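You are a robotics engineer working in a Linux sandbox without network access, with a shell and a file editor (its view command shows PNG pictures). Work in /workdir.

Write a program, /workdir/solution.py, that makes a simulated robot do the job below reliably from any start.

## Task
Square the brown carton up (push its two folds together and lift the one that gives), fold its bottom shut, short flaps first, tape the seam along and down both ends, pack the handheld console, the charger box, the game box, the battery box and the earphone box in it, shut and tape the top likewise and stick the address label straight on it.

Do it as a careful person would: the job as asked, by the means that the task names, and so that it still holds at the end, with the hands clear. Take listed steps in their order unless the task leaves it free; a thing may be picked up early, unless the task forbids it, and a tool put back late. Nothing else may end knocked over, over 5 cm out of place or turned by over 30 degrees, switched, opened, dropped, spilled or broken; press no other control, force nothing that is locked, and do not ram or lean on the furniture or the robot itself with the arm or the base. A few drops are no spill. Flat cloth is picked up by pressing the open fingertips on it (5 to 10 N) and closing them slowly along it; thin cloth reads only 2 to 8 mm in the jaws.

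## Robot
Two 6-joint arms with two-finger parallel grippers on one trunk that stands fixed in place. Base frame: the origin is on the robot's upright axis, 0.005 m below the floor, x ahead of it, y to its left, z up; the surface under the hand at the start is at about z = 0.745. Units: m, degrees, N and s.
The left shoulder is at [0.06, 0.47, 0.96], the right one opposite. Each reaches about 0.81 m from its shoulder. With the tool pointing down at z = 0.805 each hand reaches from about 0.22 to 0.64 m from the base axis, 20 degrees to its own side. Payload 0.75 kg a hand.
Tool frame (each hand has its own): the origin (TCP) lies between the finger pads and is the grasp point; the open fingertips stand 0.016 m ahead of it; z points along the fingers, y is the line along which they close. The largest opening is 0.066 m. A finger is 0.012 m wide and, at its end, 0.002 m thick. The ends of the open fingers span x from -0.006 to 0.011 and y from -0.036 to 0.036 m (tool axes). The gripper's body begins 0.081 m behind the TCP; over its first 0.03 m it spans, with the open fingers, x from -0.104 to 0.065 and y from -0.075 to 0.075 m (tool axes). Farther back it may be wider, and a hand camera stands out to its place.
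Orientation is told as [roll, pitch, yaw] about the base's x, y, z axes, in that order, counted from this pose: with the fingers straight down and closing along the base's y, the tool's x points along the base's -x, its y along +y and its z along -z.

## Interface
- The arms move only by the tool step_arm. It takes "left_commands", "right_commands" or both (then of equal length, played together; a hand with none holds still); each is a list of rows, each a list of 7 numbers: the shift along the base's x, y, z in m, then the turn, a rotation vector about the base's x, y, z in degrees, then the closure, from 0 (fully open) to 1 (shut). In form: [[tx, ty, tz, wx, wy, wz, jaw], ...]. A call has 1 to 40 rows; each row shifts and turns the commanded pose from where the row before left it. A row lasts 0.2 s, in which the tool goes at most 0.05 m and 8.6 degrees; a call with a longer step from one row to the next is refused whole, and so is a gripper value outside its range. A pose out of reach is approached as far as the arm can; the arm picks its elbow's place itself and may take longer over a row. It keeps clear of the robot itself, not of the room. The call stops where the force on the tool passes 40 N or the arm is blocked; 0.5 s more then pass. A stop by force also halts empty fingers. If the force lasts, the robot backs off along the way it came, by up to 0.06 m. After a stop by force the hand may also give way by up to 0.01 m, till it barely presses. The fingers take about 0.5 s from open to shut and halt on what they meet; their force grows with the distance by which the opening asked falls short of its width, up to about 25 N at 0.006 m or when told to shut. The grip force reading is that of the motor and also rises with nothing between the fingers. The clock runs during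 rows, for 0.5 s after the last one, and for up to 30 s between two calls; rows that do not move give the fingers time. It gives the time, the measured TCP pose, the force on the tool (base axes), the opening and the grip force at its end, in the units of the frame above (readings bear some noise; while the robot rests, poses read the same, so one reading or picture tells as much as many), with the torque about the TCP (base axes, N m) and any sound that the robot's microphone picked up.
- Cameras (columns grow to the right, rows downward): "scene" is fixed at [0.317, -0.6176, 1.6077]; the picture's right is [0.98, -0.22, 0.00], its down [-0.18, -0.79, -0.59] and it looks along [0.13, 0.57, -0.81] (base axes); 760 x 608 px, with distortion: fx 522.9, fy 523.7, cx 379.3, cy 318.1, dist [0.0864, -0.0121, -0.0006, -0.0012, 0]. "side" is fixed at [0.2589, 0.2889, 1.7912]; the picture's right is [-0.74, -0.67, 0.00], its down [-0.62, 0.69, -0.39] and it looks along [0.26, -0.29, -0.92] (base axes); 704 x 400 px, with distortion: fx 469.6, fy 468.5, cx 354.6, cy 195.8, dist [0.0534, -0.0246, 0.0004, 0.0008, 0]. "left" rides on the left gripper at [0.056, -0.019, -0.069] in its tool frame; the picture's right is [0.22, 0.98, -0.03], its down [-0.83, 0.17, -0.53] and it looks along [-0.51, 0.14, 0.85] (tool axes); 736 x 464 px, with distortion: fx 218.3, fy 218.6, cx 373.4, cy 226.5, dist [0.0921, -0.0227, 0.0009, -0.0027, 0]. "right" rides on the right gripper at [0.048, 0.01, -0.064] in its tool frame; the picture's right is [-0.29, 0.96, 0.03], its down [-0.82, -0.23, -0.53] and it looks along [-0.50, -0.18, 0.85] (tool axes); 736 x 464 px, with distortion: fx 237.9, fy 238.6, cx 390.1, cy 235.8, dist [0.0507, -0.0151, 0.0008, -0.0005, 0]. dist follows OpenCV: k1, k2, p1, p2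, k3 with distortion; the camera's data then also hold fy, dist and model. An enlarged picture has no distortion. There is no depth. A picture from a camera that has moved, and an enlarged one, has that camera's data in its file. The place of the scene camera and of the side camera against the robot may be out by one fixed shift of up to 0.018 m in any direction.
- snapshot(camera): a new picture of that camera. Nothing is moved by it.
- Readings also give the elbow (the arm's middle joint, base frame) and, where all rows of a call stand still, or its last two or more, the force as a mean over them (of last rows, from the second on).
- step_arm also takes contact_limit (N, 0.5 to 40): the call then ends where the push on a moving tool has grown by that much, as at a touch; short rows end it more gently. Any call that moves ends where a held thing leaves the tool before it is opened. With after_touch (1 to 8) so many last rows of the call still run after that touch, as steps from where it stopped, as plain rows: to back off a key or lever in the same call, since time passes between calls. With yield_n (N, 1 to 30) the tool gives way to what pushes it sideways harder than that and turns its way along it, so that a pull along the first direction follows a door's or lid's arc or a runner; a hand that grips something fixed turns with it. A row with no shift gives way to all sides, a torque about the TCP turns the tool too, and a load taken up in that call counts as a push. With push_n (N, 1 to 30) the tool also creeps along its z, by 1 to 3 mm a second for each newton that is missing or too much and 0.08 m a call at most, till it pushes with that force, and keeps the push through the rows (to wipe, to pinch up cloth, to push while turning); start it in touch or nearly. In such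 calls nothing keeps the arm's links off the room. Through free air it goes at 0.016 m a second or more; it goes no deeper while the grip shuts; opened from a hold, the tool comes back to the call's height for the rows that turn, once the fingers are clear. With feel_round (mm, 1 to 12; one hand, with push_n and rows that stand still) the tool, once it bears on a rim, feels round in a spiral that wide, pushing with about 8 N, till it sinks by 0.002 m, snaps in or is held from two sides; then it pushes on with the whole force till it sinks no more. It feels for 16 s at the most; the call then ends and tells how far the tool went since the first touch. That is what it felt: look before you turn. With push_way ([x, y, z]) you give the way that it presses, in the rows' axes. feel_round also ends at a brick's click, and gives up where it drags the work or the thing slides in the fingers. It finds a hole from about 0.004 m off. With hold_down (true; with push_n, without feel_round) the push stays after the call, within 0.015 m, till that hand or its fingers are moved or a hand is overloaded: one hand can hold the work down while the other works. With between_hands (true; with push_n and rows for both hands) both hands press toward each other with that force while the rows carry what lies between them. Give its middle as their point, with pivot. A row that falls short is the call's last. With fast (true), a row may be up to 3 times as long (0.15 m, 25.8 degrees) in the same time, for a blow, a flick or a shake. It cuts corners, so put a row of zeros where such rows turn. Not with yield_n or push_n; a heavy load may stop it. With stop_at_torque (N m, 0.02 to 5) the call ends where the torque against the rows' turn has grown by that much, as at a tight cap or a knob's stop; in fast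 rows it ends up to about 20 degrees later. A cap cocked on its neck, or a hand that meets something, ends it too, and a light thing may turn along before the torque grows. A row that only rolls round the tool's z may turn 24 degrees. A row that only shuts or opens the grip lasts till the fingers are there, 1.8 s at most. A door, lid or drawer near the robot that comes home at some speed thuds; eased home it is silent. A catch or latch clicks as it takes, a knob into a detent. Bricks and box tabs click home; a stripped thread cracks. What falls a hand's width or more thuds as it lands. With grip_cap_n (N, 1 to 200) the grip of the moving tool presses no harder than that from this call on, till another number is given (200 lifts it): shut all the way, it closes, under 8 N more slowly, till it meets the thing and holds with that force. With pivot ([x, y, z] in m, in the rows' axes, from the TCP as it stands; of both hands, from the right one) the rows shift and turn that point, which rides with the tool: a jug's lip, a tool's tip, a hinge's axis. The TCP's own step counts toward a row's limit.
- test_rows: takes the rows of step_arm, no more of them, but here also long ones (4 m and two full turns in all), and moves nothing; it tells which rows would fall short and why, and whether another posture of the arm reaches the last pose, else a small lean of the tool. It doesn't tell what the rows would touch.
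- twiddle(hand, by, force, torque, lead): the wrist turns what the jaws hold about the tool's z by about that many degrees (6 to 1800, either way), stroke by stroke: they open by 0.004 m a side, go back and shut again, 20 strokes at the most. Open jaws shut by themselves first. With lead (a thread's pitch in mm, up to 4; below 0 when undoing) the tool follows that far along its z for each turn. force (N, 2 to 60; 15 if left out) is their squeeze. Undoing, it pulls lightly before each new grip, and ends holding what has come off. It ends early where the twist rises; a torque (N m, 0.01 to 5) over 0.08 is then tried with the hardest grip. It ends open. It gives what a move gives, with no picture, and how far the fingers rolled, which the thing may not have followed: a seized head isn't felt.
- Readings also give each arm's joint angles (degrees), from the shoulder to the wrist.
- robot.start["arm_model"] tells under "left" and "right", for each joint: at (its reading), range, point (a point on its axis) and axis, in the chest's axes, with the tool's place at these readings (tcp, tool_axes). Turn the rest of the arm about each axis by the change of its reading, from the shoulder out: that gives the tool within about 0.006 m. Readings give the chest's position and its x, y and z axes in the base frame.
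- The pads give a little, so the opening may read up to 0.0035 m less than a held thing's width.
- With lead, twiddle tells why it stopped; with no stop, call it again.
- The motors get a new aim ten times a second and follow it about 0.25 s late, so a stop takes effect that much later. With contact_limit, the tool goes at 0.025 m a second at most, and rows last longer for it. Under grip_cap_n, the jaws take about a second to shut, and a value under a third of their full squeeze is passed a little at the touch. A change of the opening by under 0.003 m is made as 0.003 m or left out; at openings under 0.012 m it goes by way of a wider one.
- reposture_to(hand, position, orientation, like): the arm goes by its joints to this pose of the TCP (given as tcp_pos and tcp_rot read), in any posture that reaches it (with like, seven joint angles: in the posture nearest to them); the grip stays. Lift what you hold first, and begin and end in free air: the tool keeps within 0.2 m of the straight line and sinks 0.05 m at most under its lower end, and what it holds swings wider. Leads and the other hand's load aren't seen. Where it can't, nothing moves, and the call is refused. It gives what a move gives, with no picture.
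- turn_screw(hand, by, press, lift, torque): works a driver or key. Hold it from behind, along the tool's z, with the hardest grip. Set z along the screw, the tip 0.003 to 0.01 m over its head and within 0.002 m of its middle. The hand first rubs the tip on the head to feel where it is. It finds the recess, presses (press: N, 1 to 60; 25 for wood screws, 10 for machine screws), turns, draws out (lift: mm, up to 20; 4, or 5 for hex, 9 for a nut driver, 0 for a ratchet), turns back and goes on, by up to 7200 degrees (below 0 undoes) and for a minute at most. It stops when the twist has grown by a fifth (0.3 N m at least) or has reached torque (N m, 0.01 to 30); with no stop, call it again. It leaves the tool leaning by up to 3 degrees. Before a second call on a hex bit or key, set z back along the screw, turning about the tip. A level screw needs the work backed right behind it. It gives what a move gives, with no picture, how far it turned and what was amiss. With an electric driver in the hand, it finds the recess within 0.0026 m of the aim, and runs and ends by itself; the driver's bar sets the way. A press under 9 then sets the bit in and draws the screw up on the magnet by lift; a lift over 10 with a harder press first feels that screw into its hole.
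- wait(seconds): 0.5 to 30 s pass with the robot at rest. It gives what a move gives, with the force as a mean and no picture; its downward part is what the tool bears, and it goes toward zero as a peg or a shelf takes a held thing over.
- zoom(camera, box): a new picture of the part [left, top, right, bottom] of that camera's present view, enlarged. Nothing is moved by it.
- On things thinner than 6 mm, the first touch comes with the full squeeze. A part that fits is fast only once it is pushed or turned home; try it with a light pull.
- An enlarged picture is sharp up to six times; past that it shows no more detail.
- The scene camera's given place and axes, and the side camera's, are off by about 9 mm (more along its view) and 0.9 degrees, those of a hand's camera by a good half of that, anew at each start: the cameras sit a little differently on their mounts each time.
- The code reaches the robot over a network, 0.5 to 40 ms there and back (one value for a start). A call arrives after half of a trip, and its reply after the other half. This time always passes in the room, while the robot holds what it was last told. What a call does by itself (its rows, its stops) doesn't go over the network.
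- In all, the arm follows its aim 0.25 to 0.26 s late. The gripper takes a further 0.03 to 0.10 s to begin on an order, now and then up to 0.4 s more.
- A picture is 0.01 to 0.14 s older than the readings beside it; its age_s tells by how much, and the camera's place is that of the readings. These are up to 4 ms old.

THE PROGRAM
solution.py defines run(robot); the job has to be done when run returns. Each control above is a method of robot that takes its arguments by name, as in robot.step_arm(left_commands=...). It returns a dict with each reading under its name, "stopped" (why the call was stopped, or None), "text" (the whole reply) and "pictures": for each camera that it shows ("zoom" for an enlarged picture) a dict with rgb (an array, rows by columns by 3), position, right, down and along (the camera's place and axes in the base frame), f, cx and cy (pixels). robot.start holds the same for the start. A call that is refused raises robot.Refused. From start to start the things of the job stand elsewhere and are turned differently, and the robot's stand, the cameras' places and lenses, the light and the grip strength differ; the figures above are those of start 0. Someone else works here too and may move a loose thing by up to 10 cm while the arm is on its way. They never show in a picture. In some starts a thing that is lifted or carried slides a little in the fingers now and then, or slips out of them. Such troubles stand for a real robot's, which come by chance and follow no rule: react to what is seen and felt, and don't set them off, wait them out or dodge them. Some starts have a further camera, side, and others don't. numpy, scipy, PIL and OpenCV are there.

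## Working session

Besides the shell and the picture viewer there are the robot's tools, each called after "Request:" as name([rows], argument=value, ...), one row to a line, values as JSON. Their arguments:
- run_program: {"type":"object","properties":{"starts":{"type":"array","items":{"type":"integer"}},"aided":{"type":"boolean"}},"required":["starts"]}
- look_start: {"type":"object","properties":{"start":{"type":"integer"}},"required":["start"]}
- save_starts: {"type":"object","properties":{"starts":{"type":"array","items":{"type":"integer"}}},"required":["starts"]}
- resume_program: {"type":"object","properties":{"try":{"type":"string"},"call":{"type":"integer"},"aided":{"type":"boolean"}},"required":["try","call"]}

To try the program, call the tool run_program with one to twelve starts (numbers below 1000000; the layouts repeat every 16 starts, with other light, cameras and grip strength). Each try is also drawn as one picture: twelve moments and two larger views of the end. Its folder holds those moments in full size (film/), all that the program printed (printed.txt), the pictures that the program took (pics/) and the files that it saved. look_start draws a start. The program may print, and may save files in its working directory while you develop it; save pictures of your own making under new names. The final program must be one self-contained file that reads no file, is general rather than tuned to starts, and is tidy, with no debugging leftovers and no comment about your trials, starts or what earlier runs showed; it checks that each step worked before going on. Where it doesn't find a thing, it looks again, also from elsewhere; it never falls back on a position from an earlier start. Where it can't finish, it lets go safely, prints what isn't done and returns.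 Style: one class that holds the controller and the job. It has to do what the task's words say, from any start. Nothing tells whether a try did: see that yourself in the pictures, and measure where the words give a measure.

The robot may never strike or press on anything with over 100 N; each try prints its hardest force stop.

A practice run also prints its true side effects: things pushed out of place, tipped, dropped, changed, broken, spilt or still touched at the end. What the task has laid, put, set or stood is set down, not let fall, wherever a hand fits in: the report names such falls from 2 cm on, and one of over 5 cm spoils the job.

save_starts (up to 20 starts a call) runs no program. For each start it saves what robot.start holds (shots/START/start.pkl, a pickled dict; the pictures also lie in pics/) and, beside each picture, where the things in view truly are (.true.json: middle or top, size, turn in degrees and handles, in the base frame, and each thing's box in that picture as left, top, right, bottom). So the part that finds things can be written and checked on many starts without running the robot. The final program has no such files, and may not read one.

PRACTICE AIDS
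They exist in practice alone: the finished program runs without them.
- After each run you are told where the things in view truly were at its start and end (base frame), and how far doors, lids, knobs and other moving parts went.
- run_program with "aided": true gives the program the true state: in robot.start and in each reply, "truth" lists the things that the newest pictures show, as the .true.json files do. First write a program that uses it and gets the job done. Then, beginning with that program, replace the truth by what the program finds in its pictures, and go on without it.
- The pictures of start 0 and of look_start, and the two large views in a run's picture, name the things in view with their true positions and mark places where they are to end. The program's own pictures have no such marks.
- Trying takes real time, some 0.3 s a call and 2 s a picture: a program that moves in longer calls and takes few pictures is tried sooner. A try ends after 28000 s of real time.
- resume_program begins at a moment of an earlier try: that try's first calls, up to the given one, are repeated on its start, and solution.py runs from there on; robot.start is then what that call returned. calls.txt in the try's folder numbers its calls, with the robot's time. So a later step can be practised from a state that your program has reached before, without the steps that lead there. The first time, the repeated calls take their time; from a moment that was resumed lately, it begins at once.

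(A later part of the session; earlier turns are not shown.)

```bash
cd /workdir && cat src/a_head.py src/b_core.py
```

```text
"""Erects, packs, tapes and labels a carton with two soft-jointed arms.

Places are in the base frame (m) and angles in degrees. A hand's place is the
point midway between its fingertips.
"""
from collections import namedtuple
from contextlib import suppress
from functools import partial

import cv2
import numpy as np
from scipy import sparse
from scipy.sparse.csgraph import connected_components
from scipy.spatial.transform import Rotation

X, Y, Z = np.eye(3)
HANDS = ("left", "right")
SIDE = {"left": 1, "right": -1}

# The arms: links, joint ranges, and how the soft joints trail their command.
SHOULDER = {hand: np.array([0.06, 0.47 * SIDE[hand], 0.96]) for hand in HANDS}
UPPER_ARM, FOREARM, HAND, TIP = np.array([0.0595, 0, 0.3]), 0.3, 0.2157, 0.016
MIRROR = {"left": np.array([-1, 1, 1, -1, 1, -1]), "right": np.ones(6)}
LOWEST = np.array([-170, -100, 22, -172, 10, -173])
HIGHEST = np.array([170, 68, 172, 172, 123, 173])
GIVE = np.array([0.35, 0.216, 0.25, 0.65, 0.4, 3.0])  # degrees per N m
SAG = np.array([0, 0.21, 0.11, 0.48, 0.25, 0])  # degrees per N m of the arm's own weight
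STICTION = np.array([0.15, 0.6, 0.42, 0.16, 0.22, 0.2])  # degrees
DRAG = np.array([0.15, 0.8, 1.05, 0.04, 0.17, 0.01])  # N m of friction in the force reading
DOWN = np.diag([-1.0, 1, -1])

# Postures (right arm; mirrored for the left) from which the hand cameras see the leaflet and the table.
SURVEY = [(75, -10, 110, -45, 65, 40), (60, 5, 135, -115, 40, 105), (80, 10, 135, -80, 85, 20), (40, 20, 100, -80, 40, -40),
          (80, -5, 120, -85, 60, -130), (0, -25, 140, 45, 25, -150), (-15, 0, 110, 70, 60, -110), (-10, 15, 60, 30, 95, -125),
          (20, 25, 95, 95, 30, -60), (-15, -30, 130, 65, 95, -5), (20, 20, 80, 70, 45, 75), (-5, -25, 135, 105, 45, 125)]

# The carton: its walls and flaps, and the spots (x, y, heading of the seam) where both hands reach it.
LONG, SHORT, DEEP, FLAP = 0.224, 0.153, 0.101, 0.075
ABREAST, ASLANT = (0.425, 0.055, -90), (0.42, -0.015, -39)

# The tape gun in its own axes: toward the roller, toward the roll's side, and up as it lies.
ROLLER, ROLL, GRIP = np.array([0.1415, -0.0505, 0]), np.array([0.037, 0.009, 0]), np.array([-0.036, -0.017, -0.014])
GUN_WEIGHT, GUN_HOLD, GUN_GIVE = 4.5, 0.45, 12  # N; N m that the fingers bear, and degrees per N m beyond that

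BOARD, LABEL = (0.24, 0.34), (0.114, 0.076)

# What is packed: usual size, hue, and berth along and across the seam. Those that share a berth are stacked.
ITEMS = {"handheld console": ((0.121, 0.053, 0.0195), 180, (-0.069, 0)), "charger box": ((0.065, 0.048, 0.034), 220, (0, -0.034)),
         "game box": ((0.07, 0.052, 0.018), 3, (0.069, 0.018)), "battery box": ((0.06, 0.04, 0.02), 47, (0, 0.036)),
         "earphone box": ((0.052, 0.052, 0.026), 130, (0, 0.036))}

# Fitting shapes to pictures: the contrast of a faint edge, and for each round the blur (mm), the step (mm) and the tries kept.
FAINT, BLURS = 0.2, (7, 3, 1)
ROUNDS = [(7, 8, 40), (7, 6, 30), (7, 5, 30), (3, 4, 20), (3, 3, 12), (3, 3, 8), (3, 2, 6), (1, 2, 4), (1, 1, 2), (1, 1, 1), (1, 0.5, 1), (1, 0.5, 1)]

# Where the hands look from: at the carton, at the items, and at the gun and the label.
BOTH_EYES, LEFT_EYE, RIGHT_EYE = {"left": (0.3, 0.28, 1.13), "right": (0.3, -0.22, 1.13)}, {"left": (0.36, 0.42, 1.13)}, {"right": (0.29, -0.31, 1.1)}

Aim = namedtuple("Aim", "place axes jaw push", defaults=(None,) * 4)
Arm = namedtuple("Arm", "place axes elbow wrist points hinges")
View = namedtuple("View", "camera place axes focal centre lens rgb")


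def unit(v):
    return np.asarray(v, float) / np.linalg.norm(v, axis=-1, keepdims=True)


def lean(a, b, degrees):
    """The direction a, leaned toward the perpendicular direction b."""
    angle = np.radians(degrees)[..., None]
    return np.cos(angle) * a + np.sin(angle) * b


def turn(vector):
    """The matrix of a rotation vector in degrees."""
    return Rotation.from_rotvec(np.radians(vector)).as_matrix()


def turn_of(matrix):
    return np.degrees(Rotation.from_matrix(matrix).as_rotvec())


def heading(v):
    return np.degrees(np.arctan2(v[1], v[0]))


def wrap(degrees, period=360):
    return (degrees + period / 2) % period - period / 2


def tool(along, closing):
    """Tool axes with the fingers along one direction and closing along another."""
    z = unit(along)
    y = unit(closing - z * np.dot(closing, z))
    return np.column_stack([np.cross(y, z), y, z])


def level(yaw):
    """The level directions along a heading and to the left of it."""
    return lean(X, Y, yaw), lean(Y, -X, yaw)


def facing(way, tilt, roll=0):
    """Tool axes that point down and, by the tilt, along a level way, with the fingers spread across it."""
    return turn(roll * way) @ tool(lean(-Z, way, tilt), np.cross(Z, way))


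def outside(spot, size, points):
    """How far points lie outside a level rectangle at a spot."""
    local = (np.asarray(points)[..., :2] - spot[:2]) @ np.transpose(level(spot[2]))[:2]
    return (np.abs(local) - np.divide(size[:2], 2)).max(-1)


def outline(spot, size, count=5):
    """Points (x, y) spread over a level rectangle at a spot."""
    a, b = np.meshgrid(*[np.linspace(-0.5, 0.5, count)] * 2)
    return spot[:2] + np.column_stack([a.ravel(), b.ravel()]) * size[:2] @ np.array(level(spot[2]))[:, :2]


def forward(hand, q):
    """The arm at joint angles q, with a point on each joint's axis and that axis."""
    base, upper, fore, roll, pitch, spin = turn(np.array([Z, Y, Y, Z, Y, Z]) * np.asarray(q)[:, None])
    upper = base @ upper
    fore = upper @ fore
    roll = fore @ roll
    axes = roll @ pitch @ spin
    elbow = SHOULDER[hand] + upper @ UPPER_ARM
    wrist = elbow + FOREARM * fore[:, 2]
    return Arm(wrist + HAND * axes[:, 2], axes, elbow, wrist,
               np.array([SHOULDER[hand], SHOULDER[hand], elbow, wrist, wrist, wrist]),
               np.array([Z, upper[:, 1], upper[:, 1], fore[:, 2], roll[:, 1], axes[:, 2]]))


def inverse(hand, place, axes):
    """Joint angles for a pose; out of reach, those of the stretched arm."""
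    wrist = place - HAND * axes[:, 2] - SHOULDER[hand]
    upper, crank = np.linalg.norm(UPPER_ARM), np.arctan2(UPPER_ARM[0], UPPER_ARM[2])
    bend = np.arccos(np.clip((wrist @ wrist - upper ** 2 - FOREARM ** 2) / (2 * upper * FOREARM), -1, 1))
    lift = np.arctan2(np.hypot(*wrist[:2]), wrist[2]) - np.arctan2(FOREARM * np.sin(bend), upper + FOREARM * np.cos(bend))
    m = (turn(Z * heading(wrist)) @ turn(Y * np.degrees(lift + bend))).T @ axes
    return np.degrees([np.arctan2(wrist[1], wrist[0]), lift - crank, bend + crank, np.arctan2(m[1, 2], m[0, 2]),
                       np.arccos(np.clip(m[2, 2], -1, 1)), np.arctan2(m[2, 1], -m[2, 0])])


def leeway(q):
    """Degrees by which a posture keeps off the joints' ends and the singular postures."""
    return min(np.min(q - LOWEST), np.min(HIGHEST - q))


def jacobian(arm):
    """Joint torques for a unit force (first three columns) and torque at the fingertips."""
    return np.hstack([np.cross(arm.hinges, arm.place - arm.points), arm.hinges])


def own_weight(arm):
    """Joint torques of the arm's own weight."""
    masses = ((arm.elbow, 8, 2), (arm.wrist, 4, 3), (arm.wrist + 0.1 * arm.axes[:, 2], 8, 6))
    return sum(np.cross(arm.hinges, at - arm.points) @ (-weight * Z) * (np.arange(6) < joints) for at, weight, joints in masses)


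def project(view, points):
    """Pixels of points; those behind or beside the camera land far outside the picture."""
    local = (points - view.place).astype(np.float32) @ view.axes.astype(np.float32)
    depth = np.maximum(local[..., 2], 1e-4)
    x, y = np.clip(local[..., 0] / depth, -9, 9), np.clip(local[..., 1] / depth, -9, 9)
    k1, k2, p1, p2 = view.lens[:4]
    r = np.minimum(x * x + y * y, 3.5)
    gain = 1 + k1 * r + k2 * r * r
    return np.stack([(x * gain + 2 * p1 * x * y + p2 * (r + 2 * x * x)) * view.focal[0] + view.centre[0],
                     (y * gain + 2 * p2 * x * y + p1 * (r + 2 * y * y)) * view.focal[1] + view.centre[1]], -1)


def in_sight(view, points, pixels):
    height, width = view.rgb.shape[:2]
    return ((pixels[..., 0] > 3) & (pixels[..., 0] < width - 4) & (pixels[..., 1] > 3) & (pixels[..., 1] < height - 4)
            & (unit(points - view.place) @ view.axes[:, 2] > 0.5))


def resample(view, points):
    """The colours at a grid of points, and which of these are in the picture."""
    pixels = project(view, points)
    return cv2.remap(view.rgb, pixels, None, cv2.INTER_CUBIC, borderMode=cv2.BORDER_REPLICATE), in_sight(view, points, pixels)


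def grid(middle, across, down, half_width, half_height, step):
    a, b = np.meshgrid(np.arange(-half_width, half_width, step), np.arange(-half_height, half_height, step))
    return middle + a[..., None] * across + b[..., None] * down


def landmarks(view, plane):
    """Features of a picture laid flat on a plane: their places on it, and their descriptors."""
    middle, across, down, half_width, half_height = plane
    points = grid(*plane, 0.001)
    flat, seen = resample(view, points)
    flat = cv2.cvtColor(flat, cv2.COLOR_RGB2GRAY)
    seen &= np.abs(unit(points - view.place) @ np.cross(across, down)) > 0.3
    sift = cv2.SIFT_create(700, 3, 0.025, enable_precise_upscale=True)
    keys = list({key.pt: key for key in sift.detect(flat, seen.astype(np.uint8)) if key.size < 25}.values())
    for key in keys:
        key.angle = 0
    if len(keys) < 10:
        return np.zeros((0, 3)), np.zeros((0, 128))
    keys, codes = sift.compute(flat, keys)
    at = np.array([key.pt for key in keys]) * 0.001 - [half_width, half_height]
    return middle + at @ np.array([across, down]), np.sqrt(codes / np.maximum(codes.sum(1, keepdims=True), 1))


def pair_up(views, marks, flat):
    """Index pairs of the landmarks that two views share."""
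    (points_a, codes_a), (points_b, codes_b) = marks
    if len(points_a) and len(points_b):
        unlike = 2 - 2 * codes_a @ codes_b.T
        unlike[(points_a ** 2).sum(1)[:, None] + (points_b ** 2).sum(1) - 2 * points_a @ points_b.T > 0.16 ** 2] = 2
        b, best = unlike.argmin(1), np.partition(unlike, 1, 1)
        a = np.flatnonzero((best[:, 0] < np.minimum(0.6 * best[:, 1], 0.2)) & (unlike.argmin(0)[b] == np.arange(len(b))))
        if len(a) >= 10:
            rays = [(points - view.place) @ view.axes for view, points in zip(views, (points_a[a], points_b[b[a]]))]
            rays = [ray[:, :2] / ray[:, 2:] for ray in rays]
            agree = (cv2.findHomography(*rays, cv2.RANSAC, 0.005) if flat
                     else cv2.findEssentialMat(*rays, np.eye(3), cv2.RANSAC, 0.99, 0.004))[1]
            if agree is not None and agree.sum() >= 10:
                return np.column_stack([a, b[a]])[agree.ravel() > 0]
    return np.zeros((0, 2), int)


def sightings(views):
    """Landmarks seen from three views or more: each sighting's view, landmark and rough place."""
    leaflet = (np.array([0.8, 0.08, 0.87]), -Y, -unit([0.6, 0, 0.8]), 0.42, 0.28)
    table = (np.array([0.48, 0.03, 0.785]), -Y, -X, 0.62, 0.28)
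    marks = [landmarks(view, plane) for plane in (leaflet, table) for view in views]
    first, n = np.cumsum([0] + [len(points) for points, _ in marks]), len(views)
    links = np.vstack([pair_up((views[a % n], views[b % n]), (marks[a], marks[b]), a < n) + first[[a, b]]
                       for a in range(2 * n) for b in range(a - a % n, a)])
    which = connected_components(sparse.coo_matrix((np.ones(len(links)), links.T), (first[-1],) * 2), False)[1]
    seen_from = np.repeat(np.arange(2 * n) % n, np.diff(first))
    count, distinct = np.bincount(which), np.bincount(np.unique(which * n + seen_from) // n)
    keep = ((count >= 3) & (distinct >= 0.9 * count))[which]
    return seen_from[keep], np.unique(which[keep], return_inverse=True)[1], np.vstack([points for points, _ in marks])[keep]


class Job:
    """The controller of both arms, their eyes, and the steps of the job."""

    def __init__(self, robot):
        self.robot = robot
        self.now = robot.start
        self.sounds = []
        self.first = {camera: (camera, picture, self.reading(camera) if camera in HANDS else None)
                      for camera, picture in robot.start["pictures"].items()}
        self.fixed = [camera for camera in self.first if camera not in HANDS]
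        self.offset = {hand: np.zeros(6) for hand in HANDS}  # true minus read joint angles
        self.mount = {camera: np.zeros(6) for camera in (*HANDS, *self.fixed)}  # true minus given seat (mm, degrees)
        self.jaw = {hand: 0.0 for hand in HANDS}
        self.load = {hand: 0.0 for hand in HANDS}
        self.squeeze = 200
        self.goal, self.command, self.push, self.way = {}, {}, {}, {}
        for hand in HANDS:
            self.take_over(hand)
        self.table, self.boards, self.items, self.packed = None, [], {}, []
        self.carton = self.rim = self.held = None
        # The middles of the parts of the table that are searched first.
        self.sleeve, self.gun, self.label = np.array([[0.45, 0.12, -92, 2], [0.45, -0.27, 0, 0.78], [0.38, -0.39, 0, 0.825]])

    # ------------------------------------------------------------------ arms

    def call(self, control, **arguments):
        reply = getattr(self.robot, control)(**arguments)
        if "left_tcp_pos" in reply:
            self.now = reply
        for line in reply["text"].splitlines():
            if line.startswith("heard:"):
                self.sounds += line[6:].replace(",", " ").split()
        return reply

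    def reading(self, hand):
        """The hand's place and axes as the motors tell them."""
        axes = Rotation.from_euler("xyz", self.now[hand + "_tcp_rot"], degrees=True).as_matrix() @ DOWN
        return self.now[hand + "_tcp_pos"] + TIP * axes[:, 2], axes

    def joints(self, hand):
        return inverse(hand, *self.reading(hand)) + self.offset[hand]

    def pose(self, hand):
        return forward(hand, self.joints(hand))

    def width(self, hand):
        return self.now[hand + "_width"]

    def force(self, hand):
        """The force on the hand, without its load and the joints' friction."""
        arm = self.pose(hand)
        friction = DRAG + [0, 0.085 * abs(own_weight(arm)[1]), 0, 0, 0, 0]
        phantom = np.linalg.lstsq(jacobian(arm), self.way[hand] * friction, rcond=None)[0][:3]
        return self.now[hand + "_wrist_force"] + phantom + self.load[hand] * Z

    def lead(self, hand, q):
        """The TCP command under which the arm stands at q, given its load, push and way of motion."""
        arm = forward(hand, q)
        torque, weight = jacobian(arm)[:, :3] @ (self.push[hand] + self.load[hand] * Z), own_weight(arm)
        stiction = STICTION + [0, 0.07 * abs(weight[1] - torque[1]), 0, 0, 0, 0]
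        arm = forward(hand, q - self.offset[hand] - SAG * weight + stiction * self.way[hand] + GIVE * torque)
        return arm.place - TIP * arm.axes[:, 2], arm.axes

    def take_over(self, hand):
        """Starts afresh from where the arm has come to rest under its weight."""
        self.goal[hand] = self.joints(hand)
        self.push[hand] = np.zeros(3)
        self.way[hand] = np.clip(SAG * own_weight(self.pose(hand)) / STICTION, -1, 1)
        self.command[hand] = self.lead(hand, self.goal[hand])

    def trim(self, hand, share=0.6):
        """Corrects the book-kept command by where the arm stands in free air."""
        (place, axes), (seen_place, seen_axes) = self.command[hand], self.lead(hand, self.joints(hand))
        self.command[hand] = place + share * (seen_place - place), turn(share * turn_of(seen_axes @ axes.T)) @ axes

    def play(self, paths):
        """Runs lists of (joint angles, jaw, push), one for each hand that moves, side by side."""
        for hand, path in paths.items():
            postures = np.array([self.goal[hand]] + [step[0] for step in path])
            if min(map(leeway, postures)) < min(0, leeway(postures[0]) - 1) or np.abs(np.diff(postures, axis=0)).max() > 40:
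                raise RuntimeError(f"the {hand} hand cannot get to {forward(hand, postures[-1]).place.round(2)}")
        rows = {hand: [] for hand in paths}
        for i in range(max(map(len, paths.values()))):
            steps = {}
            for hand, path in paths.items():
                q, self.jaw[hand], self.push[hand] = path[min(i, len(path) - 1)]
                self.way[hand] = np.clip(self.way[hand] + (q - self.goal[hand]) / 0.08, -1, 1)
                self.goal[hand] = q
                (old_place, old_axes), (place, axes) = self.command[hand], self.lead(hand, q)
                steps[hand], self.command[hand] = np.r_[place - old_place, turn_of(axes @ old_axes.T)], (place, axes)
            parts = 1 + int(max(max(np.linalg.norm(s[:3]) / 0.0499, np.linalg.norm(s[3:]) / 8.55) for s in steps.values()))
            for hand in paths:
                rows[hand] += [[*(steps[hand] / parts).tolist(), float(self.jaw[hand])]] * parts
        for i in range(0, max(map(len, rows.values())), 40):
            reply = self.call("step_arm", grip_cap_n=self.squeeze, **{hand + "_commands": rows[hand][i:i + 40] for hand in rows})
            stopped = reply["stopped"] or "".join(line for line in reply["text"].splitlines() if "out of reach" in line)
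            if stopped:
                for hand in HANDS if "force" in stopped else paths:
                    self.take_over(hand)
                raise RuntimeError(f"the arms were stopped: {stopped}")

    def path(self, hand, aims, shares, wristwise=False):
        """Postures along straight lines through the aims; shares tells for each leg how far along it each one lies."""
        q, jaw, push, path = self.goal[hand], self.jaw[hand], self.push[hand], []
        for aim, leg in zip(aims, shares):
            start = forward(hand, q)
            place, axes = (old if new is None else new for old, new in zip(start[:2], aim))
            end, end_push = inverse(hand, place, axes), push if aim.push is None else aim.push * np.ones(3)
            jaw, swing = jaw if aim.jaw is None else aim.jaw, turn_of(axes @ start.axes.T)
            for share in leg:
                at = start.place + share * (place - start.place)
                between = q + share * (end - q) if wristwise else inverse(hand, at, turn(share * swing) @ start.axes)
                for _ in range(5 * wristwise):
                    arm = forward(hand, between)
                    slope = jacobian(arm)[:3, :3]
                    between[:3] += np.degrees(np.linalg.solve(slope @ slope.T + 1e-4 * np.eye(3), slope @ (at - arm.place)))
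                    between[2] = max(between[2], min(q[2], end[2], 50))
                path.append((between, jaw, push + share * (end_push - push)))
            q, push = end, end_push
        return path

    def move(self, left=None, right=None, speed=0.1, spin=30, wristwise=False):
        """Takes the hands through their aims, leg by leg together, at so many m and degrees a second at most.

        Wristwise, the wrist's joints turn evenly; otherwise the tool does."""
        aims = {hand: aim if isinstance(aim, list) else [aim] for hand, aim in zip(HANDS, (left, right)) if aim is not None}
        seconds = np.zeros(max(map(len, aims.values())))
        for hand in aims:
            ends = [(self.goal[hand], None, self.push[hand])] + self.path(hand, aims[hand], [[1]] * len(seconds))
            for i, ((q, _, push), (end, _, end_push)) in enumerate(zip(ends, ends[1:])):
                a, b = forward(hand, q), forward(hand, end)
                swing = max(np.linalg.norm(turn_of(b.axes @ a.axes.T)), np.abs(end - q).max() * (1 if wristwise else 0.6))
                seconds[i] = max(seconds[i], np.linalg.norm(b.place - a.place) / speed, swing / spin, np.linalg.norm(end_push - push) / 20)
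        shares = [np.linspace(0, 1, 2 + int(time / 0.201))[1:] for time in seconds]
        self.play({hand: self.path(hand, aims[hand], shares, wristwise) for hand in aims})

    def fly(self, left=None, right=None, speed=0.2, spin=38):
        """A move through free air, which ends at rest and corrects the command by what is read there."""
        aims = {hand: (aim if isinstance(aim, list) else [aim]) + [Aim()] for hand, aim in zip(HANDS, (left, right)) if aim is not None}
        self.move(**aims, speed=speed, spin=spin, wristwise=True)
        for hand in aims:
            self.trim(hand)

    def together(self, pairs, **pace):
        """Takes both hands through a list of (left aim, right aim)."""
        self.move(*map(list, zip(*pairs)), **pace)

    def shifted(self, hand, by, jaw=None):
        """The aim that lies so far from the present one, without any push."""
        return Aim(forward(hand, self.goal[hand]).place + by, None, jaw, 0)

    def grip(self, hand, jaw, seconds=0.8):
        self.move(**{hand: [Aim(jaw=jaw)] * round(seconds / 0.2)})

    def withdraw(self):
        """Lifts each hand clear of the work, as far as it can get."""
        for hand in HANDS:
            for _ in range(4):
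                place = self.pose(hand).place
                with suppress(RuntimeError):
                    if place[2] < 1:
                        self.fly(**{hand: Aim(place + 0.065 * Z + 0.015 * unit(SHOULDER[hand] + 0.3 * X - place), push=0)}, speed=0.1)

    # ------------------------------------------------------------------ cameras

    def shoot(self, camera, at=None, half=None):
        """A picture with the pose read beside it; a fixed camera's may be enlarged round a place."""
        if at is None:
            picture = self.call("snapshot", camera=camera)["pictures"][camera]
        else:
            whole = self.view(*self.first[camera])
            size = np.array(whole.rgb.shape[1::-1])
            reach = np.minimum(whole.focal[0] * half / np.linalg.norm(at - whole.place) * size / size[1], size / 2)
            middle = np.clip(project(whole, at), reach, size - reach)
            picture = self.call("zoom", camera=camera, box=[int(edge) for edge in (*(middle - reach), *(middle + reach))])["pictures"]["zoom"]
        return camera, picture, self.reading(camera) if camera in HANDS else None

    def view(self, camera, picture, reading):
        """The picture with the camera's true place and axes."""
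        place = np.array(picture["position"])
        axes = Rotation.from_matrix(np.column_stack([picture["right"], picture["down"], picture["along"]])).as_matrix()
        shift, twist = self.mount[camera][:3] / 1000, turn(self.mount[camera][3:])
        if reading is None:
            place, axes = place + shift, twist @ axes
        else:
            arm = forward(camera, inverse(camera, *reading) + self.offset[camera])
            place, axes = arm.place + arm.axes @ ((place - reading[0]) @ reading[1] + shift), arm.axes @ twist @ reading[1].T @ axes
        return View(camera, place, axes, (float(picture["f"]), float(picture.get("fy", picture["f"]))),
                    (float(picture["cx"]), float(picture["cy"])), [float(k) for k in picture.get("dist", [0] * 4)], picture["rgb"])

    def adjust(self, shots):
        """Finds the joints' offsets and the cameras' seats under which all pictures show the same room.

        Returns for each camera how many of its sightings agree."""
        views = [self.view(*shot) for shot in shots]
        seen_from, which, rough = sightings(views)
        places, axes = (np.array(column) for column in list(zip(*views))[1:3])
        rays = np.einsum("ni,nij->nj", unit(rough - places[seen_from]), axes[seen_from])
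        noise = np.array([max(0.5 / view.focal[0], 0.0006) for view in views])[seen_from]
        guess = np.column_stack([np.bincount(which, column) for column in rough.T]) / np.bincount(which)[:, None]
        points = guess.copy()
        unknowns = [(hand, self.offset[hand], i, spread) for hand in HANDS for i, spread in enumerate((1.5, 0.3, 0.3, 3, 3, 3))]
        unknowns += [(camera, seat, i, spread * (1 if camera in HANDS else 2)) for camera, seat in self.mount.items()
                     for i, spread in enumerate((5, 5, 5, 0.4, 0.4, 0.4))]
        prior = np.array([spread ** -2.0 for *_, spread in unknowns])
        for step in range(25):
            views = [self.view(*shot) for shot in shots]
            places, axes = (np.array(column) for column in list(zip(*views))[1:3])
            if step % 8 == 0:
                effect = np.zeros((len(views), 6, len(unknowns)))
                for k, (camera, values, i, _) in enumerate(unknowns):
                    values[i] += 0.01
                    for v in (v for v, view in enumerate(views) if view.camera == camera):
                        moved = self.view(*shots[v])
                        effect[v, :, k] = np.r_[moved.place - places[v], np.radians(turn_of(moved.axes @ axes[v].T))] / 0.01
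                    values[i] -= 0.01
            seen = np.einsum("nij,nj->ni", axes[seen_from], rays)
            reach = points[which] - places[seen_from]
            miss = unit(reach) - seen
            error, tolerance = np.linalg.norm(miss, axis=1) / noise, max(1.2, 40 * 0.75 ** step)
            weight = (1 / (1 + (error / tolerance) ** 2) / noise / tolerance)[:, None, None]
            by_point = weight * (np.eye(3) - seen[:, :, None] * seen[:, None]) / np.linalg.norm(reach, axis=1)[:, None, None]
            by_view = np.concatenate([-by_point, weight * np.cross(np.eye(3), seen[:, None])], 2)
            a = np.column_stack([(by_view @ effect[seen_from]).reshape(-1, len(unknowns)), (weight[:, 0] * miss).ravel()])
            b = sparse.bsr_matrix((by_point, which, np.arange(len(which) + 1)))
            firmness = np.tile(100.0 * np.eye(3), (len(points), 1, 1))
            np.add.at(firmness, which, by_point @ by_point)
            coupling = b.T @ a
            coupling[:, -1] += 100 * (points - guess).ravel()
            follow = np.linalg.solve(firmness, coupling.reshape(len(points), 3, -1)).reshape(coupling.shape)
            normal = a.T @ a - coupling.T @ follow
            now = np.array([values[i] for _, values, i, _ in unknowns])
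            change = -np.linalg.solve(normal[:-1, :-1] + np.diag(prior), normal[:-1, -1] + prior * now)
            points -= (follow @ np.r_[change, 1]).reshape(-1, 3)
            for (_, values, i, _), by in zip(unknowns, change):
                values[i] += by
        return {camera: int(sum(views[v].camera == camera for v in seen_from[error < 2])) for camera in self.mount}
```

```bash
cd /workdir && sed -n 1,330p src/d_job.py
```

```text
    # ------------------------------------------------------------------ squaring up

    def achieve(self, step, see, done, failure, tries=4):
        """Repeats a step till it is seen to have worked."""
        while not done():
            if not tries:
                raise RuntimeError(failure)
            tries -= 1
            try:
                step()
            except RuntimeError:
                self.withdraw()
            see()

    def pressing(self, hand, place, force=0):
        """The aim of nearly shut fingertips on a level surface; they lean out as far as the reach needs."""
        reach = (place - SHOULDER[hand]) * [1, 1, 0]
        return Aim(place, facing(unit(reach), np.interp(np.linalg.norm(reach), (0.47, 0.68), (0, 38))), 0.75, -force * Z)

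    def on_table(self, spot, height=0.0):
        """The place above a spot, with the level directions along its heading and to the left of that."""
        return np.array([spot[0], spot[1], self.table + height]), *level(spot[2])

    def roomiest(self):
        """The spot for the flat carton that leaves the fingers room beside the boards and the tape roll."""
        def room(spot):
            middle, u, away = self.on_table(spot)
            fingers = np.array([middle + along * u + aside * away for along in (-0.125, 0.273) for aside in (-0.038, 0, 0.038)])
            card = outline(np.r_[(middle + 0.075 * u)[:2], spot[2]], (0.375, 0.25), 9)
            gaps = [outside(board, BOARD, points).min() + spare for board in self.boards for points, spare in ((fingers, 0), (card, 0.012))]
            return min(0.024, np.linalg.norm(fingers - roll, axis=1).min() - 0.068, 0.595 - np.linalg.norm(fingers[4] - SHOULDER["right"]), *gaps)

        middle, a, b = self.on_table(self.gun)
        roll, best = middle + ROLL @ np.array([a, b, Z]), np.array([0.46, 0.11, -90])
        spots = best + np.mgrid[-0.08:0.03:0.02, -0.05:0.05:0.004, -20:21:4].reshape(3, -1).T
        merits = [room(spot) - np.sum(((spot - best) * [0.8, 0.8, 0.002]) ** 2) for spot in (self.sleeve[:3], *spots)]
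        return self.sleeve[:3] if merits[0] > max(merits) - 0.005 else spots[np.argmax(merits[1:])]

    def make_room(self):
        """Slides the flat carton to where the fingers can get down beside both folds."""
        def pressing(spot, height, force):
            middle, u, _ = self.on_table(spot, height)
            return self.pressing("left", middle - 0.05 * u, force), self.pressing("right", middle + 0.2 * u, force)

        for _ in range(3):
            start, end = self.sleeve[:3], self.roomiest()
            if np.abs((end - start) * [1, 1, 0.002]).max() < 0.005:
                return
            self.fly(*pressing(start, 0.04, 0))
            self.together([pressing(start, 0.01, 0), *[pressing(spot, 0.01, 5) for spot in np.linspace(start, end, 4)],
                           pressing(end, 0.01, 0), pressing(end, 0.05, 0)], speed=0.05, spin=15)
            self.sleeve[:3] = end
            self.see_sleeve()

    def open_sleeve(self):
        """Pushes the two folds together and lifts the right one, which gives."""
        def at_folds(apart, height, force=0, lift=0.0):
            middle, u, _ = self.on_table(start, height)
            return (Aim(middle - (0.117 + apart) * u + lift / 10 * Z, facing(u, 12), 0, force * u - min(force, 10) * Z),
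                    Aim(middle + (0.267 + apart) * u + (lift + 0.001) * Z, facing(-u, -8), 0, -force * u - min(force, 3) * Z))

        def opened(angle, force, share):
            middle, u, _ = self.on_table(start + share * (end - start))
            foot, top = middle - 0.117 * u + max(0.003, angle / 10000) * Z, middle + 0.117 * u + 0.15 * lean(u, Z, angle) - 0.006 * Z
            way = unit(top - foot)
            return Aim(foot, facing(u, max(12, angle - 48)), 0, force * way), Aim(top, facing(-u, np.interp(angle, (30, 80), (-8, 10))), 0, -force * way)

        self.make_room()
        start, end = self.sleeve[:3].copy(), np.array([0.465, np.clip(self.sleeve[1] - 0.03, 0.04, 0.08), -90])
        self.fly(*at_folds(0.006, 0.08))
        self.fly(*at_folds(0.006, 0.02), speed=0.1)
        self.together([at_folds(0.006, 0.001), [Aim(push=-5 * Z)] * 2], speed=0.03)
        heights = [self.pose(hand).place[2] - 0.001 for hand in HANDS]
        if max(heights) > min(self.table + 0.005, min(heights) + 0.0035):
            raise RuntimeError("the fingers are not down beside the folds")
        self.table = np.mean(heights)
        self.together([at_folds(0, 0.001, 2), at_folds(0, 0.001, 22)], speed=0.03)
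        self.together([at_folds(0, 0.001, force, lift) for force, lift in ((26, 0.006), (30, 0.012), (34, 0.016))], speed=0.015)
        self.together([opened(*stage) for stage in ((8, 24, 0), (12, 18, 0), (20, 14, 0))], speed=0.04, spin=15)
        if np.linalg.norm(self.pose("left").place - self.pose("right").place) < 0.36:
            raise RuntimeError("a fold has slipped from the fingers")
        self.together([opened(*stage) for stage in ((30, 10, 0), (40, 8, 0.1), (55, 7, 0.6), (70, 6, 1), (82, 5, 1))], speed=0.04, spin=15)
        self.call("wait", seconds=3)
        self.together([opened(*stage) for stage in ((65, 2, 1), (50, 1, 1), (36, 0, 1))], speed=0.05)
        self.move(self.shifted("left", 0.1 * Z + 0.02 * Y), self.shifted("right", 0.06 * Z - 0.03 * Y))
        self.sleeve = np.r_[end, 32]

    def square_sleeve(self):
        """Holds the lowest flap down and bends the walls past square, so that they spring back to square."""
        middle, u, away = self.on_table(self.sleeve)
        flap, holding = middle - 0.113 * away + 0.03 * u, facing(away, 49)

        def at_wall(angle, off=0.0):
            return Aim(middle + (0.116 + off) * u + 0.15 * lean(u, Z, angle) - np.interp(angle, (32, 44), (0.009, 0.018)) * lean(u, Z, max(angle, 90)),
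                       facing(-u, np.interp(angle, (55, 125), (8, 45))), 0)

        angle = self.sleeve[3]
        self.fly([Aim(flap - 0.05 * away + 0.14 * Z, holding), Aim(flap - 0.012 * away + 0.03 * Z)], at_wall(angle + 8, 0.035))
        self.move([Aim(flap + 0.016 * Z), Aim(flap + 0.01 * Z, push=-13 * Z)], at_wall(angle, 0.012), speed=0.05)
        self.move(right=[at_wall(a) for a in np.linspace(angle, 139, 14)], speed=0.08)
        self.call("wait", seconds=5)
        self.move(right=[at_wall(a) for a in np.linspace(130, 70, 7)])
        self.move([Aim(flap + 0.02 * Z, push=0), Aim(flap + 0.08 * Z - 0.025 * away), Aim(flap + 0.17 * Z - 0.07 * away)], self.shifted("right", 0.05 * u + 0.05 * Z))
        self.sleeve[3] = 88

    def stand_up(self):
        """Takes the sleeve by its upper bottom flap and stands it bottom up."""
        middle, u, away = self.on_table(self.sleeve)
        edge = middle + 0.125 * away
        flap, axes = middle + SHORT * lean(u, Z, self.sleeve[3]) + 0.002 * Z - 0.1 * away - 0.015 * u, tool(lean(away, u, 32), Z)

        def carried(angle, lift):
            end, _, across = self.on_table(ABREAST)
            share = angle / 90
            turned = turn(share * (ABREAST[2] - self.sleeve[2]) * Z) @ turn(-1.02 * angle * u)
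            return Aim(edge + share * (end - SHORT / 2 * across - edge) + lift * Z + turned @ (flap - edge), turned @ axes)

        self.fly([Aim(flap - 0.07 * away + 0.07 * Z, axes, 0.2), Aim(flap - 0.06 * away)])
        self.move(Aim(flap), speed=0.07)
        self.grip("left", 1)
        self.move([carried(*stage) for stage in ((15, 0), (40, 0), (65, 0.01), (90, 0.03))])
        self.move(carried(90, 0.003), speed=0.05)
        self.grip("left", 0.2, 0.6)
        self.move(self.shifted("left", 0.05 * Z - 0.04 * u))
        self.carton, self.rim = np.array([*ABREAST, 0, 0, 0, 0, 0.0]), 0.175
        self.see_carton()

    # ------------------------------------------------------------------ flaps

    def fold_short_flaps(self):
        """Folds both short flaps at once, then bends them far in so that they stay down."""
        middle, e, _ = self.on_table(self.carton, self.rim - 0.002)

        def spread(angle):
            inward = level(self.carton[2] + np.interp(angle, (8, 25), (self.carton[3], 0)))[0]
            return [Aim(middle - side * LONG / 2 * e + 0.058 * lean(Z, side * inward, angle) - 0.005 * lean(side * inward, -Z, angle),
                        facing(side * inward, np.interp(angle, (15, 50), (86, 60))), 0) for side in (1, -1)]

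        def pointed(angle, radius=0.055):
            tilt = np.interp(angle, (90, 150), (25, 12))
            return [Aim(middle - LONG / 2 * way + radius * lean(Z, way, angle) - 0.002 * lean(way, -Z, angle) + 0.02 * np.cross(Z, e),
                        turn(15 * e) @ tool(lean(-Z, way, tilt), -e), 1) for way in (e, -e)]

        self.fly(*[[aim._replace(place=aim.place + 0.05 * Z), aim] for aim in spread(-30)])
        self.together([spread(angle) for angle in range(-15, 40, 10)], speed=0.025)
        self.together([spread(angle) for angle in (*range(45, 100, 10), 95, 95, 70, 45, 20)], speed=0.06)
        self.fly(*pointed(0, 0.085))
        self.together([pointed(angle) for angle in range(20, 151, 10)], speed=0.06)
        self.call("wait", seconds=8)
        self.together([pointed(angle) for angle in range(135, 0, -20)])
        self.carton[3:6] = 0, 84, 84

    def clamp(self, spot, height, apart=0.0, force=0):
        """The aims of the shut hands against the carton's end walls."""
        middle, e, _ = self.on_table(spot, height)
        return [Aim(middle - (LONG / 2 + 0.004 + apart) * way, turn(roll * e) @ tool(lean(-Z, way, tilt), -e), 1, force * way)
                for way, tilt, roll in ((e, 27, -10), (-e, 44, np.interp(spot[2], (-90, -35), (35, 48))))]

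    def slide_to(self, spot):
        """Slides and turns the carton between both hands."""
        start, height = self.carton[:3], self.rim - 0.04
        self.fly(*map(list, zip(self.clamp(start, height + 0.13, 0.025), self.clamp(start, height, 0.018))))
        self.together([self.clamp(start, height), *[self.clamp(at, height, 0, 10) for at in np.linspace(start, spot, 8)],
                       self.clamp(spot, height), self.clamp(spot, height, 0.02)], speed=0.06, spin=25)
        self.carton[:3] = spot
        self.fly(*self.clamp(spot, height + 0.13, 0.025))

    def bring_to(self, spot):
        self.achieve(partial(self.slide_to, spot), self.see_carton, lambda: np.all(np.abs(self.carton[:3] - spot) < (0.014, 0.014, 4)), "the carton does not slide into place")

    def fold_long_flaps(self):
        """Folds both long flaps at once and holds them down till their creases have set."""
        middle, e, across = self.on_table(self.carton, self.rim + 0.002)

        def spread(angle, off=0.0):
            return [Aim(middle + along * e - (SHORT / 2 + off) * way + FLAP * lean(Z, way, angle) - 0.022 * lean(Z, way, max(angle, 17 - tilt) + 13),
                        facing(way, tilt), 0) for way, along, tilt in ((-across, -0.062, 58), (across, -0.015, 27))]

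        first = min(self.carton[6:]) - 5
        self.fly(*[[aim._replace(place=aim.place + 0.035 * Z), aim] for aim in spread(first, 0.02)])
        self.together([spread(angle) for angle in np.linspace(first, 90, 16)] + [[Aim(push=-10 * Z)] * 2], speed=0.06)
        self.call("wait", seconds=8)
        self.together([[Aim(push=0)] * 2] + [spread(angle) for angle in (70, 45, 20)])
        self.carton[6:] = 45

    # ------------------------------------------------------------------ tape

    def at_gun(self, tilt, height=0.0, back=0.0, jaw=None, leaning=0):
        """The aim at which the right hand, tilted toward the roller, has the handle of the lying gun; it may lean away from the label feeder."""
        middle, a, b = self.on_table(self.gun, 0.037 + height)
        axes = turn(-leaning * a) @ tool(lean(-Z, a, tilt), -b)
        return Aim(middle + GRIP @ np.array([a, b, Z]) - leaning / 4000 * b - back * lean(-Z, a, tilt), axes, jaw)

    def take_gun(self, tilt):
        self.see_gun()
        self.fly(right=[self.at_gun(tilt, 0.1, 0.07, 0.45, 9), self.at_gun(tilt, 0.02, 0.07, 0.45, 9)])
        self.see_gun(glance=True)
        self.fly(right=self.at_gun(tilt, 0, 0.07, 0.45, 9), speed=0.1)
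        self.move(right=[self.at_gun(tilt, 0, 0, 0.45, 9), self.at_gun(tilt, 0, 0, 0.58, 8), self.at_gun(tilt)], speed=0.06, spin=12)
        self.grip("right", 1)
        hand, (middle, a, b) = self.pose("right"), self.on_table(self.gun, 0.037)
        self.held = (middle - hand.place) @ hand.axes, hand.axes.T @ np.column_stack([a, b, Z])
        self.load["right"] = GUN_WEIGHT / 2

    def shift_gun(self, by):
        """Lays the gun so much farther along its own length."""
        self.take_gun(5)
        self.move(right=self.at_gun(5, 0.008))
        self.gun[:3] += by * level(self.gun[2])[0]
        self.move(right=self.at_gun(5, 0.008), speed=0.04)
        self.leave_gun(5)

    def see_gun_in_hand(self):
        hand = self.pose("right")
        place, axes = hand.place + hand.axes @ self.held[0], hand.axes @ self.held[1]
        self.fly(self.vantage("left", np.array([0.4, 0.1, 1.08]), place))
        found, score = fit(self.look(place, 0.18, HANDS), partial(held_shape, place=place, axes=axes), np.zeros(6), (0.025, 0.003, 0.012, 2, 20, 2))
        if score < 0.15:
            raise RuntimeError("the tape gun has slipped")
        self.held = (place + axes @ found[:3] - hand.place) @ hand.axes, self.held[1] @ turn(found[3:])

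    def rolling(self, along, height, tilt, push=0 * Z):
        """The aim that sets the gun's roller so far along the seam and above the rim, with its handle tilted toward the near end."""
        middle, e, across = self.on_table(self.carton, self.rim + height)
        gun = np.column_stack([lean(-Z, e, tilt), lean(e, Z, tilt), -across])
        axes = gun @ self.held[1].T
        roller = middle + along * e
        place = roller - gun @ ROLLER - axes @ self.held[0]
        torque = (np.cross(roller - place, push) + np.cross(roller + gun @ (0.7 * ROLL - ROLLER) - place, GUN_WEIGHT * Z)) @ across
        return Aim(place, turn(GUN_GIVE * (torque - np.clip(torque, -GUN_HOLD, GUN_HOLD)) * across) @ axes, 1, push)

    def tape(self):
        """Rolls tape up the far end, along the seam and down the near end, while the left hand holds the flaps shut."""
        tilt, cramped = np.interp(self.rim, (0.1, 0.18), (34, 28)), 0.425 - self.gun[0]
        if cramped > 0.008:
            self.shift_gun(cramped)
        self.take_gun(tilt)
        self.move(right=[self.upending(share) for share in np.linspace(0.2, 1, 5)], spin=25)
        self.load["right"] = GUN_WEIGHT
        self.move(right=self.upending(1, 0.1))
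        middle, e, across = self.on_table(self.carton, self.rim + 0.006)
        self.fly(right=self.rolling(0.16, 0.02, -15))
        self.see_gun_in_hand()
        astride, aside = middle - 0.05 * e, middle - 0.045 * e + 0.055 * across
        self.fly(Aim(astride + 0.08 * Z, facing(e, 35), 0), self.rolling(0.14, -0.05, -45))
        self.move([Aim(astride + 0.02 * Z), Aim(astride, push=-14 * Z)], speed=0.06)
        pace = dict(speed=0.04, spin=20)
        self.move([Aim(), Aim(push=6 * e - 14 * Z)], [self.rolling(0.125, -0.052, -45), self.rolling(0.125, -0.052, -45, -7 * e)], **pace)
        self.move(right=self.rolling(0.125, 0.004, -45, -7 * e), **pace)
        self.move(Aim(push=-14 * Z), [self.rolling(0.128, 0.006, -40), self.rolling(0.125, 0.028, -20), self.rolling(0.092, 0.026, 8)], **pace)
        self.move(right=[self.rolling(0.092, 0.016, 10), self.rolling(0.092, 0.016, 10, -8 * Z)], **pace)
        self.move(right=self.rolling(0.112, 0.016, 10, -7 * Z), **pace)
        self.move(right=[self.rolling(0.114, 0.026, 10), self.rolling(0.092, 0.026, 10), self.rolling(0.092, 0.016, 10, -8 * Z)], **pace)
        self.move(right=self.rolling(0.05, 0.016, 10, -8 * Z), **pace)
        self.move(Aim(astride + 0.03 * Z, push=0), speed=0.05)
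        self.fly(Aim(aside + 0.03 * Z, facing(across, -35)))
        self.move([Aim(aside + 0.003 * Z), Aim(aside, push=-15 * Z)], speed=0.05)
        self.move(right=[self.rolling(-0.06, 0.016, 15, -8 * Z), self.rolling(-0.095, 0.016, 22, -8 * Z)], **pace)
        self.move(right=[self.rolling(-0.12, 0.016, 28, -7 * Z), self.rolling(-0.132, 0.004, 42), self.rolling(-0.13, -0.002, 54)], **pace)
        self.move(Aim(push=-7 * e - 16 * Z), self.rolling(-0.125, -0.006, 56, 7 * e), **pace)
        self.move(right=self.rolling(-0.125, -0.052, 56, 7 * e), **pace)
        self.move(right=[self.rolling(-0.125, -0.052, 45, 6 * e), self.rolling(-0.127, -0.052, 33, 4 * e)], **pace)
        self.move(Aim(push=-14 * Z), self.rolling(-0.15, -0.05, 33), **pace)
        self.move(right=self.rolling(-0.16, 0.05, 20))
        self.move(self.shifted("left", 0.06 * Z))
        self.fly(right=[self.rolling(0.15, 0.06, -10), self.upending(1, 0.1), self.upending(1, 0.02)])
        self.load["right"] = GUN_WEIGHT / 2
        self.move(right=[self.upending(share, 0.004) for share in np.linspace(1, 0, 6)], speed=0.06, spin=25)
        self.leave_gun(tilt)
        self.carton[4:] = 90
        self.see_carton(0, 0)

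    def leave_gun(self, tilt):
        self.load["right"] = 0
        self.move(right=self.at_gun(tilt), speed=0.03)
        self.grip("right", 0.58)
        self.move(right=[self.at_gun(tilt, 0, 0, 0.5, 9), self.at_gun(tilt, 0, 0.07, 0.5, 9), self.at_gun(tilt, 0.1, 0.07, 0.5, 9)], spin=15)

    def upending(self, share, lift=0.0):
        """The aim that tips the gun up about its roller, at its place on the board: a weak grip cannot hold it level."""
        middle, a, b = self.on_table(self.gun, 0.037 + lift)
        lying, toe = np.column_stack([a, b, Z]), ROLLER + [0.008, -0.008, -0.029]
        gun = turn(45 * share * b) @ turn(55 * share ** 2 * a) @ lying
        axes = gun @ self.held[1].T
        return Aim(middle + (lying - gun) @ toe - axes @ self.held[0], axes, 1, 0)

    # ------------------------------------------------------------------ packing

    def turn_over(self):
        """Lifts the carton between both hands and rolls it onto its side, and from there onto its bottom."""
        def rolled(spot, roll, height, apart=0.0, force=0):
            middle, e, _ = self.on_table(spot, height)
            return [Aim(middle - (LONG / 2 + 0.003 + apart) * way, turn(roll * e) @ tool(lean(-Z, way, 54), -e), 1, force * way) for way in (e, -e)]

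        spots = [self.carton[:3] - 0.02 * X, np.array(ABREAST), ABREAST + 0.02 * X]
        self.fly(*rolled(spots[0], 20, 0.22, 0.04))
        for start, end, before, after in zip(spots, spots[1:], (0.09, 0.098), (0.098, 0.089)):
            self.fly(*map(list, zip(rolled(start, 20, 0.15, 0.03), rolled(start, 57, before + 0.02, 0.025), rolled(start, 57, before, 0.02))))
            self.together([rolled(start, 57, before), rolled(start, 57, before, 0, 12), rolled(start, 57, before + 0.02, 0, 12)], speed=0.05)
            self.together([rolled(end, roll, 0.16, 0, 12) for roll in range(42, -34, -15)], spin=25)
            self.together([rolled(end, -33, after, 0, 12), rolled(end, -33, after), rolled(end, -33, after, 0.012), rolled(end, -25, after + 0.03, 0.025)], speed=0.05)
        self.fly(*rolled(spots[2], -33, 0.21, 0.04))
        self.carton, self.rim = np.r_[ABREAST, np.zeros(5)], 0.104
        self.see_carton()

    def splay_long_flaps(self):
        """Bends the long flaps far out, to make room for the hand."""
        middle, e, across = self.on_table(self.carton, self.rim + 0.002)

        def pulling(angle, radius=0.058):
            return [Aim(middle + SHORT / 2 * way + radius * lean(Z, way, angle), tool(lean(-Z, side * e, 40) + out * way, across), 1)
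                    for way, side, out in ((across, 1, 0.15), (-across, -1, 0))]

        self.fly(*pulling(-15, 0.11))
        self.together([pulling(angle) for angle in range(-25, 116, 14)], speed=0.08)
        self.call("wait", seconds=8)
        self.together([pulling(angle) for angle in (100, 70, 40)] + [pulling(20, 0.12)])
        self.carton[6:] = -65

    def grasp_of(self, name, spot):
        """The roomiest upright grasp of an item at a spot: how much room it leaves, and the tool's axes."""
        middle, size = self.on_table(spot, 0.012)[0], self.items[name][3:6]
        grasps = []
        for quarter in range(0, 4, 1 if size[0] < min(size[1] + 0.004, 0.058) else 2):
            a, b = level(spot[2] + 90 * quarter)
            fingers = [middle + i * 0.012 * a + j * 0.045 * b for i in (-1, 1) for j in (-1, 1)]
            body = [middle + 0.115 * a, middle - 0.065 * a, middle + 0.08 * b, middle - 0.08 * b]
            room = [(leeway(inverse("left", middle + lift * Z, tool(-Z, b))) - 4) / 500 for lift in (0, 0.07)]
            room += [middle[0] - 0.06 * abs(b[0]) - 0.215, outside(self.carton, (0.25, 0.32), body).min()]
```

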